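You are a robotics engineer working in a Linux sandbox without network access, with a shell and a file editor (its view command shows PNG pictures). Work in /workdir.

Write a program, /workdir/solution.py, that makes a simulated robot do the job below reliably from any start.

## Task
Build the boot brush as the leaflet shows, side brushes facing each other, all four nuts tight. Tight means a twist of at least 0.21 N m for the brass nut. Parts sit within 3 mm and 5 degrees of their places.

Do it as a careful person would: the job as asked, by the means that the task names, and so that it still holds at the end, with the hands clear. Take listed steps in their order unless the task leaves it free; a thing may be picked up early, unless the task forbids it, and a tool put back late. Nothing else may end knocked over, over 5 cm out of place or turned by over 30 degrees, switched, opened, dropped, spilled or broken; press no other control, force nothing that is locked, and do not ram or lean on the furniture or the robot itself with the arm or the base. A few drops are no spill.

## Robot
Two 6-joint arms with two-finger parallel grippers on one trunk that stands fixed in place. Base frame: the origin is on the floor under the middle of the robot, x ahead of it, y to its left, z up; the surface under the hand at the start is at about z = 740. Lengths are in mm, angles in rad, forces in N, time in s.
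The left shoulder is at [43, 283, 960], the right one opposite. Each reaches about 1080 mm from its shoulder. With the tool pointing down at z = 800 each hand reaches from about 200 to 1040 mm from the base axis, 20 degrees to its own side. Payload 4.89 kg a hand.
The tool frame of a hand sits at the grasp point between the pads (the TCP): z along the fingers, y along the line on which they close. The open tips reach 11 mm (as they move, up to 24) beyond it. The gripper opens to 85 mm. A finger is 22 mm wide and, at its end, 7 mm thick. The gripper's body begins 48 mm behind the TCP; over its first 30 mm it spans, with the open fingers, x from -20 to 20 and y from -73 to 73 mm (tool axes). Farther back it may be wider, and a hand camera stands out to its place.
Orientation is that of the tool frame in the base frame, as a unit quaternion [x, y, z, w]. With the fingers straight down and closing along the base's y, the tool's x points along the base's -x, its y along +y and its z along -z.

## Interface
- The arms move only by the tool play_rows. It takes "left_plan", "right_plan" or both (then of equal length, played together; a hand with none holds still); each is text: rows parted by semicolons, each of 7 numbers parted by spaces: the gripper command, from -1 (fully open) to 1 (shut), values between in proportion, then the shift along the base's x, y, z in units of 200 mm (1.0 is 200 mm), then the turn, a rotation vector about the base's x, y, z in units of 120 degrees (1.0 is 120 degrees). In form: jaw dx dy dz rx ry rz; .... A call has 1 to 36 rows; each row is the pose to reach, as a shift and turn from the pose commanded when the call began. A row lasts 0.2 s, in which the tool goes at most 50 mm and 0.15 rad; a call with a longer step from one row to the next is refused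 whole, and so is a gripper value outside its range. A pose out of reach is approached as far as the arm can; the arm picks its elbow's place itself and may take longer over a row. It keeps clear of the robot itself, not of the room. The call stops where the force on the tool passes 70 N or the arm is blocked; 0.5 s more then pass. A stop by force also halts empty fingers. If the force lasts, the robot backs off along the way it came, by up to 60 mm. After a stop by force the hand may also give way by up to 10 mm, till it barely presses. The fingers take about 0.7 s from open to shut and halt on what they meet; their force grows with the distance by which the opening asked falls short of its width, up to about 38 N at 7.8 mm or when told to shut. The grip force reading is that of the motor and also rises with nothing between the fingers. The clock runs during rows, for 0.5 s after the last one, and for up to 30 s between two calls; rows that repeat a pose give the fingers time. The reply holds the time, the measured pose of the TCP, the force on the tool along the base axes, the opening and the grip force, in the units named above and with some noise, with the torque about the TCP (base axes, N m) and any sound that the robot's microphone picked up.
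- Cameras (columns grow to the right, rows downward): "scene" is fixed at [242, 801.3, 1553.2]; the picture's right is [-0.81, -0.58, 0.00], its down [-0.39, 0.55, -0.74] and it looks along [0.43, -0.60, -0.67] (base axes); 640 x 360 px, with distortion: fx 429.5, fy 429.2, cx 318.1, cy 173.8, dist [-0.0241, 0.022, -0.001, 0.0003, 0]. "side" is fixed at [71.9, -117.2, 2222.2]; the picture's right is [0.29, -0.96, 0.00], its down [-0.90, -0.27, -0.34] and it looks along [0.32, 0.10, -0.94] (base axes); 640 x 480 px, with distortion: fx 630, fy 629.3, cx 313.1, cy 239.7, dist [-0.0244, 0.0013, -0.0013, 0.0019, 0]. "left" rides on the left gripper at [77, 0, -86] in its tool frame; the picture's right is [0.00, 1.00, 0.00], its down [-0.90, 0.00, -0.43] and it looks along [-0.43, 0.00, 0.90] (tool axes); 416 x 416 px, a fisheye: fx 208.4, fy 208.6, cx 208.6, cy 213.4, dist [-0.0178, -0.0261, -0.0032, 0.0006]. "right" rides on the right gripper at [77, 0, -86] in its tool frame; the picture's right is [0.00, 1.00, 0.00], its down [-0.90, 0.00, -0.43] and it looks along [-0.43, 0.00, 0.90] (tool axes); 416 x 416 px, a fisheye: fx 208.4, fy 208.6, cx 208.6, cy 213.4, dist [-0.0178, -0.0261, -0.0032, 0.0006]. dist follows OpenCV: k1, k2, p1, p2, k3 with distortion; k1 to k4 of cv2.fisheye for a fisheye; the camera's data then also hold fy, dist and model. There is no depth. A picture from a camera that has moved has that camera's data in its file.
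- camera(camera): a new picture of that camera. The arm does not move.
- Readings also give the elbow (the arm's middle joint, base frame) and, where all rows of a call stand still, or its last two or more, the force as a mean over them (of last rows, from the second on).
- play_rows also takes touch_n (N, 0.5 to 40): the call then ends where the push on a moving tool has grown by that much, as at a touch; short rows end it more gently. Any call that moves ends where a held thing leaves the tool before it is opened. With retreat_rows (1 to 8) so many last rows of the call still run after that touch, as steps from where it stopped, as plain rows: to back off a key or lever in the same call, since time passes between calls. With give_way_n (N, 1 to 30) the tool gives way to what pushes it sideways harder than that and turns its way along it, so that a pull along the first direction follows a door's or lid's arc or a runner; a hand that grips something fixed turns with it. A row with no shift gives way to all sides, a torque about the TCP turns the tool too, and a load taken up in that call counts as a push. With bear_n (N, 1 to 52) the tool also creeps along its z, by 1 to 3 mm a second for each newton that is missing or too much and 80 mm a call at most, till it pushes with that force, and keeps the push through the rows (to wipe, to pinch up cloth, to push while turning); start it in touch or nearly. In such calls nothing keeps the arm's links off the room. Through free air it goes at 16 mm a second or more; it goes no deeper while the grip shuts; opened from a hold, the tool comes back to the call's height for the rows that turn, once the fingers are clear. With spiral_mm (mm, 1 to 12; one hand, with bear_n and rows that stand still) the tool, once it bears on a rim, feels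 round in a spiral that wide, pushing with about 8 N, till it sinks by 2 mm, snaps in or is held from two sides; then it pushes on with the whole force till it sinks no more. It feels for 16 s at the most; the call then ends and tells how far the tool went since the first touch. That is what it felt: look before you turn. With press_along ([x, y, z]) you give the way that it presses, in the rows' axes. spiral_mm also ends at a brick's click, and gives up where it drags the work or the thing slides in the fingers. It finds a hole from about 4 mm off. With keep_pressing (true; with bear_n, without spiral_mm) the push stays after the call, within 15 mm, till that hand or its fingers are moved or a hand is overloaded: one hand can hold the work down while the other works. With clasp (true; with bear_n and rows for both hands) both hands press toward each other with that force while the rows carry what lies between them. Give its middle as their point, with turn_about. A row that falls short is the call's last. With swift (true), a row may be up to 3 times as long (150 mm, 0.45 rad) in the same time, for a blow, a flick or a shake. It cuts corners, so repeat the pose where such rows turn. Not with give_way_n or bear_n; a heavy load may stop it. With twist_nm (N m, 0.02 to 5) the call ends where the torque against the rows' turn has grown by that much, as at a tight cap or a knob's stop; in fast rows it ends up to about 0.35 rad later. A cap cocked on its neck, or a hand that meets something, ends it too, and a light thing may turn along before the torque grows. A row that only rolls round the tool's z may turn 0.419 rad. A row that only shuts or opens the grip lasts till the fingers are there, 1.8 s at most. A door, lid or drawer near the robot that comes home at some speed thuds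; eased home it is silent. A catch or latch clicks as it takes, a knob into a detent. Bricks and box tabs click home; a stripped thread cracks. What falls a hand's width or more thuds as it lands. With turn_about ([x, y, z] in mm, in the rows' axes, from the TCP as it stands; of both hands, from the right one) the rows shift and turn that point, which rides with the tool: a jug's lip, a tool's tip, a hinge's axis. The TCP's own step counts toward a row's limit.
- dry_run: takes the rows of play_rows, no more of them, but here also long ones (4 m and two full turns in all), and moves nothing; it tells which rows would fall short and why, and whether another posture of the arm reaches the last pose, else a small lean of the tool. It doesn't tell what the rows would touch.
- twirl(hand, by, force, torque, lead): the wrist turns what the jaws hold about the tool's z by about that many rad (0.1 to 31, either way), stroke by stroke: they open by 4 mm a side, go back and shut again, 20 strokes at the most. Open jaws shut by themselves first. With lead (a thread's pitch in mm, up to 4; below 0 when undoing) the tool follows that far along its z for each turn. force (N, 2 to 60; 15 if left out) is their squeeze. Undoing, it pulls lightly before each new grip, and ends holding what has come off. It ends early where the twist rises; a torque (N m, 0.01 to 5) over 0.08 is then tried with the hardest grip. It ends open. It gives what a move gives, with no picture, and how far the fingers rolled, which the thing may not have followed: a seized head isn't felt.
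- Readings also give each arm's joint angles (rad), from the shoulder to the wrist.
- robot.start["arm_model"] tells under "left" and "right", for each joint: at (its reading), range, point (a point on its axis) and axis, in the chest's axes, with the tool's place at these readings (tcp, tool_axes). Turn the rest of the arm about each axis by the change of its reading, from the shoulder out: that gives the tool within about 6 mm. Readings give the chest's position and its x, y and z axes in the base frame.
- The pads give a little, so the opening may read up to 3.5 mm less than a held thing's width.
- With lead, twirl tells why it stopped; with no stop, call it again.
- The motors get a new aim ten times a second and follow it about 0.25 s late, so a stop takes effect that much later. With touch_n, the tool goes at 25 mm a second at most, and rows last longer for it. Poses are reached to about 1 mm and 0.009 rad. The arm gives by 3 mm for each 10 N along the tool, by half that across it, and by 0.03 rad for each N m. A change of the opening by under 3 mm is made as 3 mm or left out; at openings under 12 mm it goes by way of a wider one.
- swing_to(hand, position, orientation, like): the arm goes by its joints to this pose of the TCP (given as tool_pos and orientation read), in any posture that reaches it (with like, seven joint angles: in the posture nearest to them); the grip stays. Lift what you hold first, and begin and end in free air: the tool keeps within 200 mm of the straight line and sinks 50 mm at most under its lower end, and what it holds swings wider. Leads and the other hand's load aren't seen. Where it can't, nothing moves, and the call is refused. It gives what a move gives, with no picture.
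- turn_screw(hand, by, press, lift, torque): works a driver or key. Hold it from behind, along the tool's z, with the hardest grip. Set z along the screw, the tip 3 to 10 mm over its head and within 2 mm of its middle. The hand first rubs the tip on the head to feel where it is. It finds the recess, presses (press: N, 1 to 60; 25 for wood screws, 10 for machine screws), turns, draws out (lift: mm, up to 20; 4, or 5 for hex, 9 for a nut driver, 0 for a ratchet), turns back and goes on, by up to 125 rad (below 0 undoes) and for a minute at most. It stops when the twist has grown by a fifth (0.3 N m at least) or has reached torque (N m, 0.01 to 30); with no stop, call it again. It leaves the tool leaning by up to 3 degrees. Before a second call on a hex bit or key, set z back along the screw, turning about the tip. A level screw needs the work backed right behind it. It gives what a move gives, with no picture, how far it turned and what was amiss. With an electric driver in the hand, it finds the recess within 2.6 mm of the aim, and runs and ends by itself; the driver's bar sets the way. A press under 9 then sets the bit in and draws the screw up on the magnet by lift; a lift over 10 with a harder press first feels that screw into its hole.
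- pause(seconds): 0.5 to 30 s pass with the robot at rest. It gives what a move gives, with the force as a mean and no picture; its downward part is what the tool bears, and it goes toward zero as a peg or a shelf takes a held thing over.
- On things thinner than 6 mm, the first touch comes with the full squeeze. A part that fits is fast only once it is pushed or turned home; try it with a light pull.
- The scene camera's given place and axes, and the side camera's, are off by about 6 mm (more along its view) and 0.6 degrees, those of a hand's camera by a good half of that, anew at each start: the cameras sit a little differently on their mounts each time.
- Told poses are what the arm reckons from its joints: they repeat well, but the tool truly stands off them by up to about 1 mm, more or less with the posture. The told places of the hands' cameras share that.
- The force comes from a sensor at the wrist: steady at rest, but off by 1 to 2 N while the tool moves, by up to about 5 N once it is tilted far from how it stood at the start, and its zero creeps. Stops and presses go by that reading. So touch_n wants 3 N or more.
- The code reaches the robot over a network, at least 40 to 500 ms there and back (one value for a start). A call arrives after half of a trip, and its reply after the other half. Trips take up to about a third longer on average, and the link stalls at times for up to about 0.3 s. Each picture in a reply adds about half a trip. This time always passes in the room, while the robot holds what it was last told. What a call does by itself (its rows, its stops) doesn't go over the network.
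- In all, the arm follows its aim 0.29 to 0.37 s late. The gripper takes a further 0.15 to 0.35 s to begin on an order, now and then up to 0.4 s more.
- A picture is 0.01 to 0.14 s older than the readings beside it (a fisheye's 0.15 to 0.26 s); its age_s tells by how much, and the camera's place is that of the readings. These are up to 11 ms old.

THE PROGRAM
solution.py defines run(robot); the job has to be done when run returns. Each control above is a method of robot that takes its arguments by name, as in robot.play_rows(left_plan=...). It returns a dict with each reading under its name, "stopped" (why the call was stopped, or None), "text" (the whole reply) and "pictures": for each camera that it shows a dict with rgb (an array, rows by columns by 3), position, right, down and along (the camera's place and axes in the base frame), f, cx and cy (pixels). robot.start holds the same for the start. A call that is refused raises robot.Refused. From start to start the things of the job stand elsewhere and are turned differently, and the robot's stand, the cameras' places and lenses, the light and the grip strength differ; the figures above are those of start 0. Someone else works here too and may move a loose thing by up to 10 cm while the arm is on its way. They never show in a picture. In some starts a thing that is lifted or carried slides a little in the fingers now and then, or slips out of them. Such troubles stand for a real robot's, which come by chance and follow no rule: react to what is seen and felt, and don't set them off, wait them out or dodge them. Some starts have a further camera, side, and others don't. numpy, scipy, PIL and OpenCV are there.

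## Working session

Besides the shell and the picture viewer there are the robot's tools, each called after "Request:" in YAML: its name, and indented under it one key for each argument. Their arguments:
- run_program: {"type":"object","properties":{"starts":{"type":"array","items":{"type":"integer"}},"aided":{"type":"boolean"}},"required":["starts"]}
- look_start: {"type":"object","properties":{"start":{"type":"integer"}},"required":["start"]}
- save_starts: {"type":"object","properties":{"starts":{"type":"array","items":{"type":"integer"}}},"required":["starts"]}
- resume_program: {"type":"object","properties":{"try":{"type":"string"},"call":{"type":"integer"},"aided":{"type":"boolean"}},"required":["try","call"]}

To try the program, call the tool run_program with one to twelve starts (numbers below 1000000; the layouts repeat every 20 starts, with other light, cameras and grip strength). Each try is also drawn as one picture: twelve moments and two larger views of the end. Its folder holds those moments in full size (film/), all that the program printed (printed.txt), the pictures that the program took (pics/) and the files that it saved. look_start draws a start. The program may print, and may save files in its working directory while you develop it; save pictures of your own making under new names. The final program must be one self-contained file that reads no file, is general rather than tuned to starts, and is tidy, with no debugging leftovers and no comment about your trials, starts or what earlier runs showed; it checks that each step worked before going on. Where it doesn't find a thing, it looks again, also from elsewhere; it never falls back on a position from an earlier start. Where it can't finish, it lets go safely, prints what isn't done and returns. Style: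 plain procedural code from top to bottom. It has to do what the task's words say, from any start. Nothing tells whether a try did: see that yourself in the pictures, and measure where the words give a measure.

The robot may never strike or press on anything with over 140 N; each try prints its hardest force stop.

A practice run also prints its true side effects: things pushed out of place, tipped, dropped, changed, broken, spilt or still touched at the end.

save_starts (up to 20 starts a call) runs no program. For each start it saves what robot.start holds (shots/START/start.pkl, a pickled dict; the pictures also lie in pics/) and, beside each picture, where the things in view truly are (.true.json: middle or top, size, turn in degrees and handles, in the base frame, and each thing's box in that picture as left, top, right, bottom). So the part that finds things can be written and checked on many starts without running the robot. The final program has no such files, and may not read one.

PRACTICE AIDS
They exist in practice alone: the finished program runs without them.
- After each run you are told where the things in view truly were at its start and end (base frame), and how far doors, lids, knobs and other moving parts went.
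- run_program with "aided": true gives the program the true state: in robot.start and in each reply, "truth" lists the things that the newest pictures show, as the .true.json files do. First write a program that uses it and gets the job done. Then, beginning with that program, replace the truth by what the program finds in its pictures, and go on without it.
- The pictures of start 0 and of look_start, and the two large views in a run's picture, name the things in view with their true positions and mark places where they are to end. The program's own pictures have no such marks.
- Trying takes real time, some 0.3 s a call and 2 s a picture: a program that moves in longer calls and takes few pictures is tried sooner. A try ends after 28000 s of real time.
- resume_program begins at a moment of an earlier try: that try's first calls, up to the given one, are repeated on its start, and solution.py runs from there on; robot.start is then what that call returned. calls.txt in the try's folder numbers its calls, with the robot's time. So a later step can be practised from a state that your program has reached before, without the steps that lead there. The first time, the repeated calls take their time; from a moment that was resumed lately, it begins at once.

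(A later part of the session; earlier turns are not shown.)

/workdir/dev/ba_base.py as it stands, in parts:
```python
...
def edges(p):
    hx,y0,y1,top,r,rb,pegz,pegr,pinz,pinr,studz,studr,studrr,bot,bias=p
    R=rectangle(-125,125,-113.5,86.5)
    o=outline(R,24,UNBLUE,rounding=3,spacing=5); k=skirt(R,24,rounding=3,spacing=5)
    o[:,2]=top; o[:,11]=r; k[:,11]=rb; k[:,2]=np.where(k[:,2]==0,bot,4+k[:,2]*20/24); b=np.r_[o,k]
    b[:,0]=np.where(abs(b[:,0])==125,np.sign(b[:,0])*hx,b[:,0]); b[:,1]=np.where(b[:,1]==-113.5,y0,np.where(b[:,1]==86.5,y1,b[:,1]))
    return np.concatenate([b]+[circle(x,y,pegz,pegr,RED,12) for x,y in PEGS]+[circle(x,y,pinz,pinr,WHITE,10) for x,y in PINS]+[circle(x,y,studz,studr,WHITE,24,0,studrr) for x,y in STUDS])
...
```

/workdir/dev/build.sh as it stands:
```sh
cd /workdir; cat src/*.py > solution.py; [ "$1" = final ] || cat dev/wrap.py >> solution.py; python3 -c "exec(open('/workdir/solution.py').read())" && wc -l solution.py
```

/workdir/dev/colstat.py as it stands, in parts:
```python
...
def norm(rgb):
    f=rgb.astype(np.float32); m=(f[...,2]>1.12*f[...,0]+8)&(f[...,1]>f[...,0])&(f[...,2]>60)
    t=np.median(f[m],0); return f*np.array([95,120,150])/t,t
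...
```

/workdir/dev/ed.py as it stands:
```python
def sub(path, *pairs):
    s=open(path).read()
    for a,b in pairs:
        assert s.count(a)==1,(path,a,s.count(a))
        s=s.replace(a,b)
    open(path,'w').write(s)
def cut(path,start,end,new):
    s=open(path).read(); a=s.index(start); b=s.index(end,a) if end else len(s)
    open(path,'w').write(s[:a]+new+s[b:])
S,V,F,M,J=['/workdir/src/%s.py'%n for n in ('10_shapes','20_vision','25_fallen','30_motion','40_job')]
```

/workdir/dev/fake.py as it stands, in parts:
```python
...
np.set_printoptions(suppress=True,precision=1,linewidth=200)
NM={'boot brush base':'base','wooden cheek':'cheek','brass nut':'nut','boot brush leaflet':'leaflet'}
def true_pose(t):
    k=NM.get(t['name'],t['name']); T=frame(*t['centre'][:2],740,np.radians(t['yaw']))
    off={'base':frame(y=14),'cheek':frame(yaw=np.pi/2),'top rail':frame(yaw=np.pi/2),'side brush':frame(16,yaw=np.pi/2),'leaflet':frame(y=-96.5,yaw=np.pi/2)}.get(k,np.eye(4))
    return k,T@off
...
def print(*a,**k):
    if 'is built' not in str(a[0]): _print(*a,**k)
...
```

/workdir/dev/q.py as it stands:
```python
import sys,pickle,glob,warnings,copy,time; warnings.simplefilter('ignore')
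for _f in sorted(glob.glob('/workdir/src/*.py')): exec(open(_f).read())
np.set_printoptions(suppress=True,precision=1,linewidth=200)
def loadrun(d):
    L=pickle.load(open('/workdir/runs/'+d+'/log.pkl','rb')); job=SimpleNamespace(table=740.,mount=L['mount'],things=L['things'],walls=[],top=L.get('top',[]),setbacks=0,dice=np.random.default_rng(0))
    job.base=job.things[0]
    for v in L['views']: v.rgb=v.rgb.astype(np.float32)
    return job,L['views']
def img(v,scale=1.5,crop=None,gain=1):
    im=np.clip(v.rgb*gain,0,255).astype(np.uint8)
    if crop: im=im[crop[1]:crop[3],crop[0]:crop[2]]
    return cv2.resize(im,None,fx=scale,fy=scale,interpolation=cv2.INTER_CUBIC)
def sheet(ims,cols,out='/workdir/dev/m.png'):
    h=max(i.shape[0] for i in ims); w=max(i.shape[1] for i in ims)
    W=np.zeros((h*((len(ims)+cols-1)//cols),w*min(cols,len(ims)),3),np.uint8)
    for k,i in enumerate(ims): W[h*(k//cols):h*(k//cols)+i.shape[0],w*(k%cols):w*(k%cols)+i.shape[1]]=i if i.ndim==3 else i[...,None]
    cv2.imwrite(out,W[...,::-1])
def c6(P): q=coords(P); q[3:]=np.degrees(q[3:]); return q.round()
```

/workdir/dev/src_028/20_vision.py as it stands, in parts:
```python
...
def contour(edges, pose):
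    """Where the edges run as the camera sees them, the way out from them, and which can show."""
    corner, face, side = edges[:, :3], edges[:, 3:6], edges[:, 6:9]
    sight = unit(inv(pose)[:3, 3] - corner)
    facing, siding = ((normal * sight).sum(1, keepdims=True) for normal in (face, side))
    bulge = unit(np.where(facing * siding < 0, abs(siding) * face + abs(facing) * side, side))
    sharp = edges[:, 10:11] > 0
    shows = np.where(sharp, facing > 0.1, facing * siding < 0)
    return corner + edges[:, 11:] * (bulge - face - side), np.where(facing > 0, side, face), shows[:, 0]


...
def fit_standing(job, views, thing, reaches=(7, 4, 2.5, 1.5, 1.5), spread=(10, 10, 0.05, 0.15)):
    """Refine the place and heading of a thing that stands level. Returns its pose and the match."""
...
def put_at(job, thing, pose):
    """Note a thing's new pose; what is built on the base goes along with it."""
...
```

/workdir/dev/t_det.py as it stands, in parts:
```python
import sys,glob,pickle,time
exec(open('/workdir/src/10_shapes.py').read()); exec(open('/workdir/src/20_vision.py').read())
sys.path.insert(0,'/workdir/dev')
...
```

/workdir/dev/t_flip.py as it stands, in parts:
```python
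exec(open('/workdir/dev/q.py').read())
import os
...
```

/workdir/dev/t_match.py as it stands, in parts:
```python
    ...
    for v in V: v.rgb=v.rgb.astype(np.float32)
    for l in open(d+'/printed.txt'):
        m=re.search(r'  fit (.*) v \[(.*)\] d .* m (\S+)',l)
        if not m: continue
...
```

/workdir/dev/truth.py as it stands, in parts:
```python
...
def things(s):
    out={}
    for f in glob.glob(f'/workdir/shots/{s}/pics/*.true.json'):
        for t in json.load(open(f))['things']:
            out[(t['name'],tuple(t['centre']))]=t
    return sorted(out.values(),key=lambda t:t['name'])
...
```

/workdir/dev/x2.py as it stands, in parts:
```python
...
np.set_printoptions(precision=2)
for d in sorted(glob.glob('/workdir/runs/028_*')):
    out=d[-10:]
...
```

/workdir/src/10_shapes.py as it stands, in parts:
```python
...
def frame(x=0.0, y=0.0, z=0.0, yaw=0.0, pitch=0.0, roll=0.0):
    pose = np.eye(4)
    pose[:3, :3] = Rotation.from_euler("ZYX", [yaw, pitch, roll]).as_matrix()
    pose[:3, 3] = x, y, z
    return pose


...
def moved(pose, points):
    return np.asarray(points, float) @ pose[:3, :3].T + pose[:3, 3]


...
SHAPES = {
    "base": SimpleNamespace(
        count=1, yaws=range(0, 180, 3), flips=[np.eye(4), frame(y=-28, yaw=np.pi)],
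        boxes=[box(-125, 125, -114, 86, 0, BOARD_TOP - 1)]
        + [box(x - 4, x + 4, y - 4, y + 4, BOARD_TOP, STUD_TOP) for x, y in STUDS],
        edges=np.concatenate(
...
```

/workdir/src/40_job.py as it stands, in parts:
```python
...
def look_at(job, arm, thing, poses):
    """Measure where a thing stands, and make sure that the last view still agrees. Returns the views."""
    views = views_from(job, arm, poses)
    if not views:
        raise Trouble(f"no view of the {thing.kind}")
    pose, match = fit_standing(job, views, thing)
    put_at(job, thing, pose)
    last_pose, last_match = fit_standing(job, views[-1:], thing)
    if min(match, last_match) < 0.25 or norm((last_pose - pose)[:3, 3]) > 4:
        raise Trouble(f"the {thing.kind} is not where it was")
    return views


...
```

View /workdir/dev/m.png

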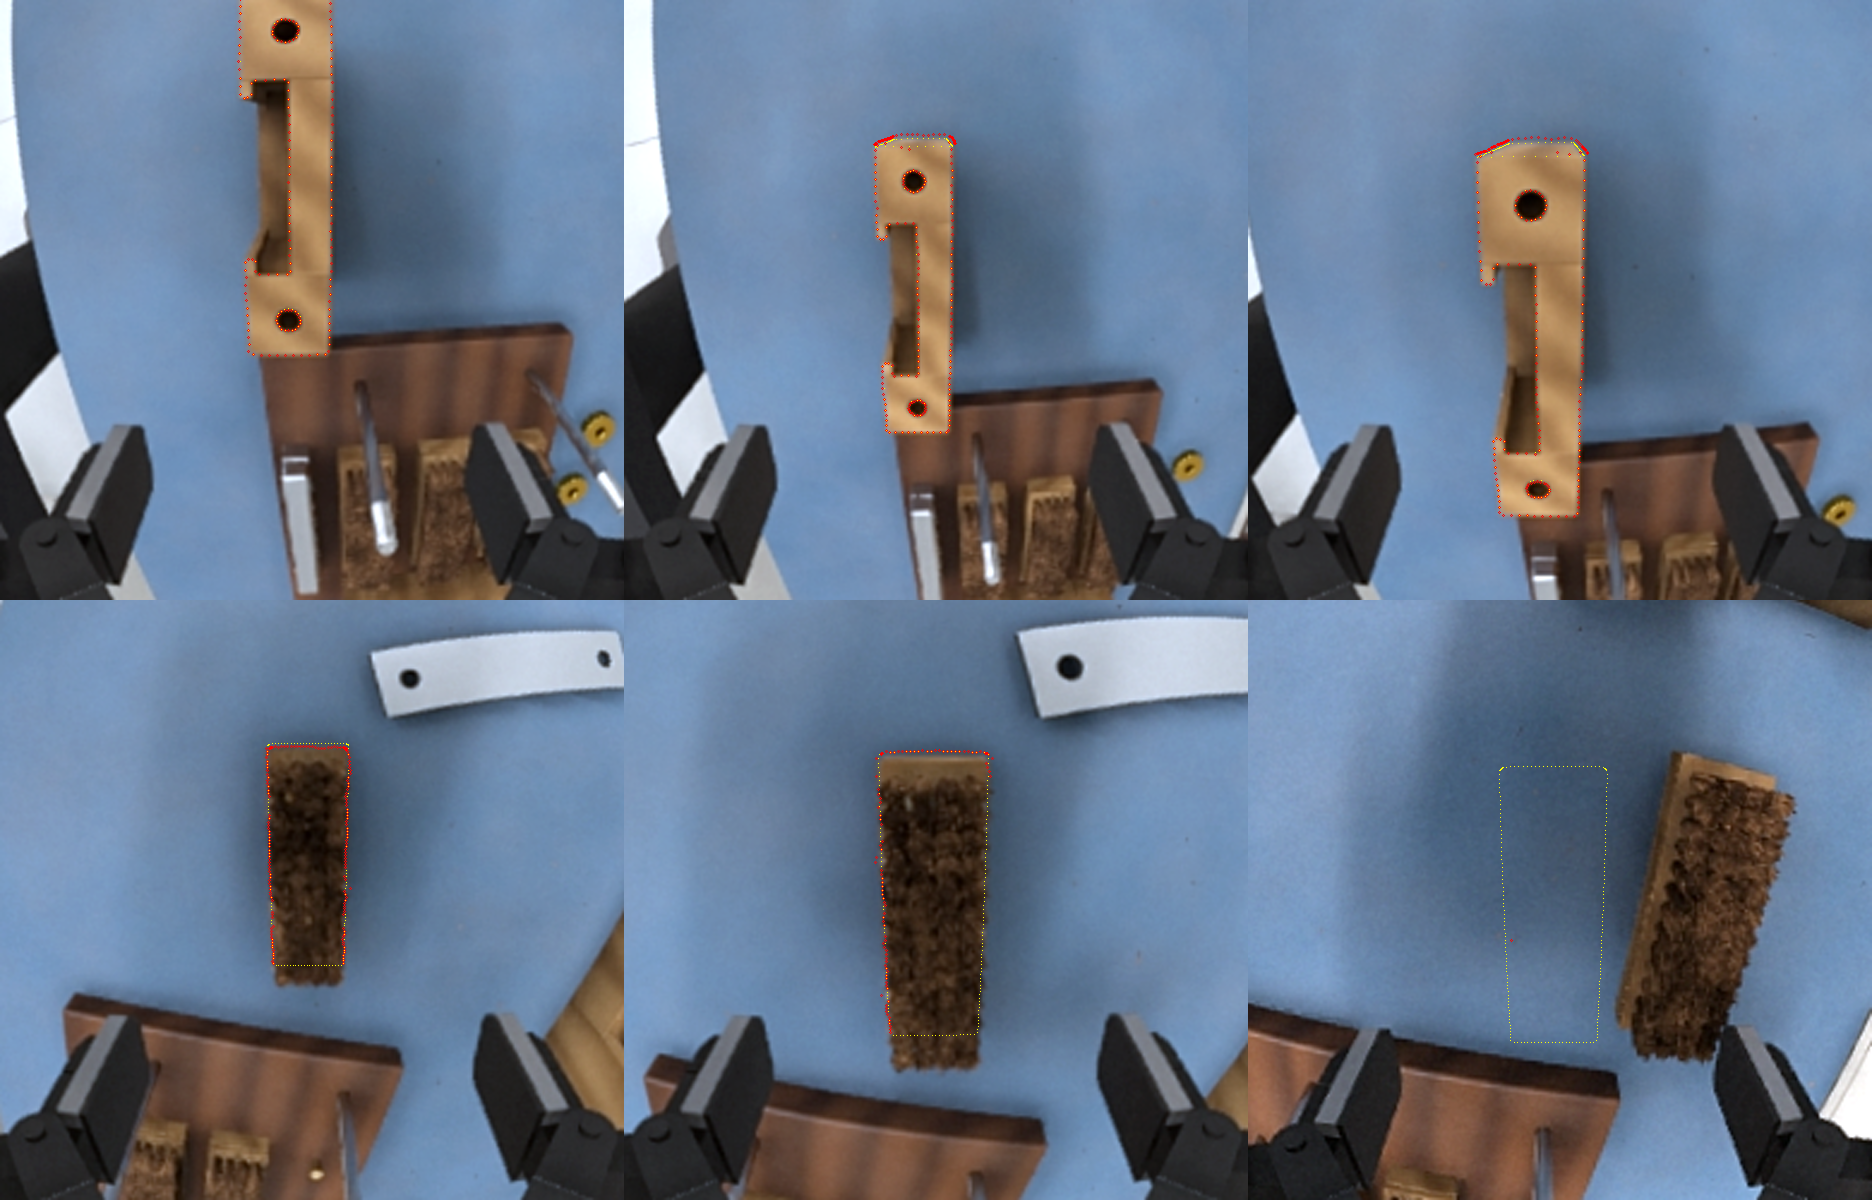

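```bash
cd /workdir; export OMP_NUM_THREADS=1; cat dev/t_flip.py | head -40; cat > dev/t_look.py <<'E'
# replay all close looks (pick and line_up) of aided runs with a variant
exec(open('/workdir/dev/q.py').read())
import re
MIN=float(sys.argv[1]); src=open('/workdir/src/20_vision.py').read()
a='    shows = np.where(sharp, facing > 0.1, facing * siding < 0)\n'
assert a in src
exec(src.replace(a,'    shows = np.where(sharp, facing > 0.1, facing * siding < 0) & (np.hypot(facing, siding) > %f)\n'%MIN))
NM={'boot brush base':'base','wooden cheek':'cheek','brass nut':'nut'}
CE={'base':(0,-14,0),'side brush':(0,16,0)}
out=[]
for d in sorted(glob.glob('/workdir/runs/031_*'))+sorted(glob.glob('/workdir/runs/028_*')):
    if d.endswith('028_start78'): continue
    run=d.split('/')[-1]; job,views=loadrun(run); L=open(d+'/printed.txt').read().split('\n')
    for a_,b_ in zip(L,L[1:]):
        m=re.search(r'fit (.*) v \[(.*)\] d',a_); m2=re.search(r'fit (.*) v \[(\d+)\] d',b_)
        if not(m and m2 and m.group(1)==m2.group(1)): continue
        ids=eval('['+m.group(2)+']'); kind=m.group(1)
        if ids[-1]!=int(m2.group(2)) or len(ids)<2: continue
        vs=[views[i] for i in ids]; job.things=copy.deepcopy(vs[-1].things); job.base=job.things[0]
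        ref=[f for f in vs[-1].fits if f[0]==kind][0][1]
        t=min([t for t in job.things if t.kind==kind and t.holder is None],key=lambda t:norm((t.pose-ref)[:3,3]))
        p,mm=fit_standing(job,vs,t); put_at(job,t,p); p2,m2=fit_standing(job,vs[-1:],t)
        mf=np.nan
        if kind=='cheek': t.pose=p@frame(yaw=np.pi); mf=fit_standing(job,vs,t)[1]
        c=moved(p,CE.get(kind,(0,0,0)))
        tr=[u['centre'] for u in (vs[-1].truth or []) if NM.get(u['name'],u['name'])==kind]
        e=min([np.array(u)-c for u in tr],key=lambda e:norm(e[:2]))[:2]@p[:2,:2] if tr else np.full(2,np.nan)
        out.append((run,ids,kind,mm,m2,norm((p2-p)[:3,3]),mf,*e))
pickle.dump(out,open('/workdir/dev/look_%s.pkl'%sys.argv[1],'wb'))
np.set_printoptions(precision=2)
for kind in SHAPES:
    A=np.array([o[3:] for o in out if o[2]==kind])
    if not len(A): continue
    A=A[~(norm(A[:,4:6],axis=1)>8)]
    print('%-10s n%3d'%(kind,len(A)),'m',np.percentile(A[:,0],[0,5,50]),'last',np.percentile(A[:,1],[0,5,50]),'shift',np.percentile(A[:,2],[50,95,100]),'flip margin',np.percentile(A[:,0]-A[:,3],[0,5,50]) if kind=='cheek' else '','rms',np.sqrt(np.nanmean(A[:,4:6]**2,0)))
E
(python3 dev/t_look.py 0 > dev/o1.txt 2>&1 &); python3 dev/t_look.py 0.35 > dev/o2.txt 2>&1; sleep 5; cat dev/o1.txt; echo; cat dev/o2.txt
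```

```text
exec(open('/workdir/dev/q.py').read())
import os
for d in sorted(glob.glob('/workdir/runs/02[015]_start*')):
    d=os.path.basename(d)
    try: job,V=loadrun(d)
    except Exception as e: continue
    out=[]; seen=set()
    groups={}
    for v in V:
        for k,P,h in v.fits:
            if k=='cheek' and h is False and P[2,3]<745: groups.setdefault(tuple(P[:2,3].round(3)),(P,[]))[1].append(v)
    for key,(P,vs) in groups.items():
        if len(vs)<2: continue
        job.things=copy.deepcopy(vs[-1].things); job.base=job.things[0]; job.table=P[2,3]
        t=min([t for t in job.things if t.kind=='cheek'],key=lambda t:norm(t.pose[:2,3]-P[:2,3]))
        r=[]
        for views in (vs,nearest_views(job,V[:12],P)):
            for f in SHAPES['cheek'].flips:
                t.pose=P@f; r.append(fit_standing(job,views,t)[1])
        out.append('%.2f/%.2f s%.2f/%.2f'%tuple(r))
    print(d,out,flush=True)
bash: 11208 Killed                     python3 dev/t_look.py 0.35 > dev/o2.txt 2>&1
```

```bash
cd /workdir; export OMP_NUM_THREADS=1; free -m; pgrep -af t_look; sleep 60; cat dev/o1.txt; sed -i 's/    run=d.split(.\/.)\[-1\]; job,views=loadrun(run)/    run=d.split("\/")[-1]; job=views=vs=None; job,views=loadrun(run)/' dev/t_look.py; sed -i "s/    if d.endswith('028_start78'): continue/    if d[-11:] in ('028_start78','028_start73','028_start74'): continue/" dev/t_look.py; pgrep -af t_look
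```

```text
               total        used        free      shared  buff/cache   available
Mem:            3984        1282        2258          13         676        2701
Swap:              0           0           0
base       n310 m [0.42 0.72 0.96] last [0.32 0.63 0.98] shift [0.18 0.68 4.56] flip margin  rms [0.57 0.64]
sole brush n 76 m [0.25 0.47 0.74] last [0.1  0.47 0.73] shift [0.23 1.05 3.1 ] flip margin  rms [0.94 0.43]
heel bar   n 27 m [0.42 0.47 0.82] last [0.4  0.42 0.85] shift [0.18 0.44 2.44] flip margin  rms [0.91 0.92]
cheek      n 51 m [0.44 0.65 0.94] last [0.61 0.65 0.95] shift [0.13 0.26 1.76] flip margin [-0.2   0.07  0.23] rms [0.48 0.5 ]
side brush n 52 m [0.82 0.86 0.97] last [0.59 0.68 0.98] shift [0.12 0.44 0.81] flip margin  rms [0.43 0.49]
top rail   n 45 m [0.88 0.96 1.  ] last [0.85 0.93 1.  ] shift [0.12 0.23 0.27] flip margin  rms [0.41 0.42]
nut        n 86 m [0.83 0.91 1.  ] last [0.75 0.84 1.  ] shift [0.16 0.37 0.44] flip margin  rms [0.5  0.54]
```

```bash
cd /workdir; export OMP_NUM_THREADS=1; time python3 dev/t_look.py 0.35
```

```text
base       n296 m [0.4  0.71 0.95] last [0.32 0.6  0.98] shift [0.18 0.72 4.55] flip margin  rms [0.57 0.63]
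sole brush n 69 m [0.31 0.57 0.74] last [0.1  0.5  0.72] shift [0.24 0.75 1.3 ] flip margin  rms [1.07 0.43]
heel bar   n 25 m [0.42 0.47 0.82] last [0.4  0.41 0.89] shift [0.18 0.45 2.44] flip margin  rms [0.94 0.92]
cheek      n 47 m [0.64 0.83 0.98] last [0.63 0.78 0.97] shift [0.11 0.23 0.28] flip margin [-0.34  0.19  0.35] rms [0.46 0.49]
side brush n 48 m [0.58 0.63 0.97] last [0.51 0.64 0.98] shift [0.2  0.68 0.94] flip margin  rms [0.46 0.53]
top rail   n 45 m [0.88 0.96 1.  ] last [0.85 0.93 1.  ] shift [0.12 0.23 0.27] flip margin  rms [0.41 0.42]
nut        n 86 m [0.83 0.91 1.  ] last [0.75 0.84 1.  ] shift [0.16 0.37 0.44] flip margin  rms [0.5  0.54]
real	1m8.699s
user	1m5.459s
sys	0m2.720s
```

```bash
cd /workdir; export OMP_NUM_THREADS=1; cat > dev/x3.py <<'E'
exec(open('/workdir/dev/ed.py').read())
sub(V,('''    sharp = edges[:, 10:11] > 0
    shows = np.where(sharp, facing > 0.1, facing * siding < 0)
''','''    sharp, end_on = edges[:, 10:11] > 0, np.hypot(facing, siding) < 0.35
    shows = np.where(sharp, facing > 0.1, facing * siding < 0) & ~end_on
'''))
sub(J,('''    if min(match, last_match) < 0.25 or norm((last_pose - pose)[:3, 3]) > 4:
''','''    disagrees = last_match < 0.25 or norm((last_pose - pose)[:3, 3]) > 4
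    if match < 0.25 or (disagrees and job.setbacks < 1):
'''),
('''and make sure that the last view still agrees. Returns the views."""''','''and at first also that the last view still agrees. Returns the views."""'''))
E
python3 dev/x3.py; cat > dev/x2.py <<'E'
import glob,re,numpy as np
for f in sorted(glob.glob('/workdir/runs/0[23]*/printed.txt')):
    L=open(f).read().split('\n')
    for i,l in enumerate(L):
        m=re.search(r'the (.*) slipped out of the (\w+) hand',l)
        if not m: continue
        st=[x for x in L[max(0,i-3):i] if 'STOP' in x]
        if not st: continue
        P=re.findall(r'\[([-\d., ]+)\]',st[-1])[-2:]; p=np.array(eval(P[m.group(2)=='right']))
        nx=[x for x in L[i:i+14] if 'fallen '+m.group(1) in x]
        if not nx: print(f[14:26],m.group(1),p.round(),'not seen / in place'); continue
        best=max(nx,key=lambda x:float(re.search(r' m ([-\d.]+)',x).group(1)))
        q=np.array(re.search(r' m [-\d.]+ \[([^\]]*)\]',best).group(1).split(),float)
        print(f[14:26],m.group(1),p.round(),'moved %.0f'%np.hypot(*(q-p)[:2]),re.search(r'\] ([a-z ]*) lean',best).group(1),re.search(r' m [-\d.]+',best).group(0))
E
python3 dev/x2.py | sort -k2,3 -s
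```

```text
021_start42/ cheek [ 478. -118.  929.] moved 75 face down  m 2.05
027_start62/ cheek [ 490.  -79. 1017.] moved 79 face up  m 2.01
028_start78/ cheek [ 552.  206. 1018.] moved 83 upright  m 1.14
031_start85/ cheek [ 588.   22. 1018.] moved 213 face up  m 2.06
021_start41/ cheek [801. 146. 945.] moved 8 upside down  m 1.21
021_start40/ heel bar [669. 476. 797.] moved 1 upright  m 0.85
031_start80/ heel bar [668. 478. 858.] moved 7 upright  m 0.84
031_start82/ heel bar [350. 304. 798.] moved 2 upright  m 0.74
031_start82/ heel bar [350. 301. 798.] moved 2 upright  m 0.81
020_start26/ nut [ 453. -526.  879.] moved 120 upside down  m 1.23
020_start26/ nut [ 521. -344.  901.] moved 143 upside down  m 1.25
027_start58/ nut [ 463. -341.  792.] moved 7 upright  m 1.28
027_start58/ nut [ 544. -161.  946.] moved 84 upright  m 1.32
027_start58/ nut [ 525. -241.  792.] moved 6 upright  m 1.33
031_start74/ nut [ 583. -292.  872.] moved 22 upright  m 1.23
031_start74/ nut [ 549. -125.  894.] moved 54 upside down  m 1.20
031_start85/ nut [ 567. -100.  944.] moved 101 upright  m 1.25
031_start82/ nut [310. -67. 886.] not seen / in place
027_start56/ nut [462. 121. 874.] moved 50 upright  m 1.17
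027_start64/ nut [588. 175. 813.] moved 501 upright  m 1.27
027_start64/ nut [633. -24. 874.] moved 45 upright  m 1.08
028_start77/ nut [694.  16. 903.] moved 40 upside down  m 1.21
028_start74/ side brush [832.  16. 980.] moved 87 face up  m 0.99
028_start77/ side brush [606. 198. 858.] moved 54 face down  m 1.34
031_start79/ side brush [616. 145. 980.] moved 64 upright  m 0.87
031_start80/ side brush [706. -67. 979.] moved 83 face down  m 1.30
021_start37/ sole brush [431. 166. 888.] moved 28 face down  m 1.44
021_start41/ sole brush [494. 255. 888.] moved 11 upright  m 1.31
027_start57/ sole brush [496. 482. 866.] moved 10 upright  m 1.28
028_start74/ sole brush [721. 306. 943.] moved 64 face up  m 1.41
028_start78/ sole brush [543. 257. 887.] moved 138 face up  m 1.44
031_start83/ sole brush [394. 241. 906.] moved 19 face up  m 1.44
021_start37/ top rail [ 461. -480.  789.] moved 2 upright  m 3.30
027_start64/ top rail [ 565. -508.  842.] moved 3 upright  m 3.56
028_start71/ top rail [618.  74. 944.] moved 310 upright  m 3.33
```

```bash
cd /workdir; export OMP_NUM_THREADS=1; sh dev/build.sh; awk 'length>120' src/*.py; python3 dev/fake.py - 3 | cut -c1-200
```

```text
1826 solution.py
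3 None rllllrlrlrlrlr rows 2688 12s [] []
```

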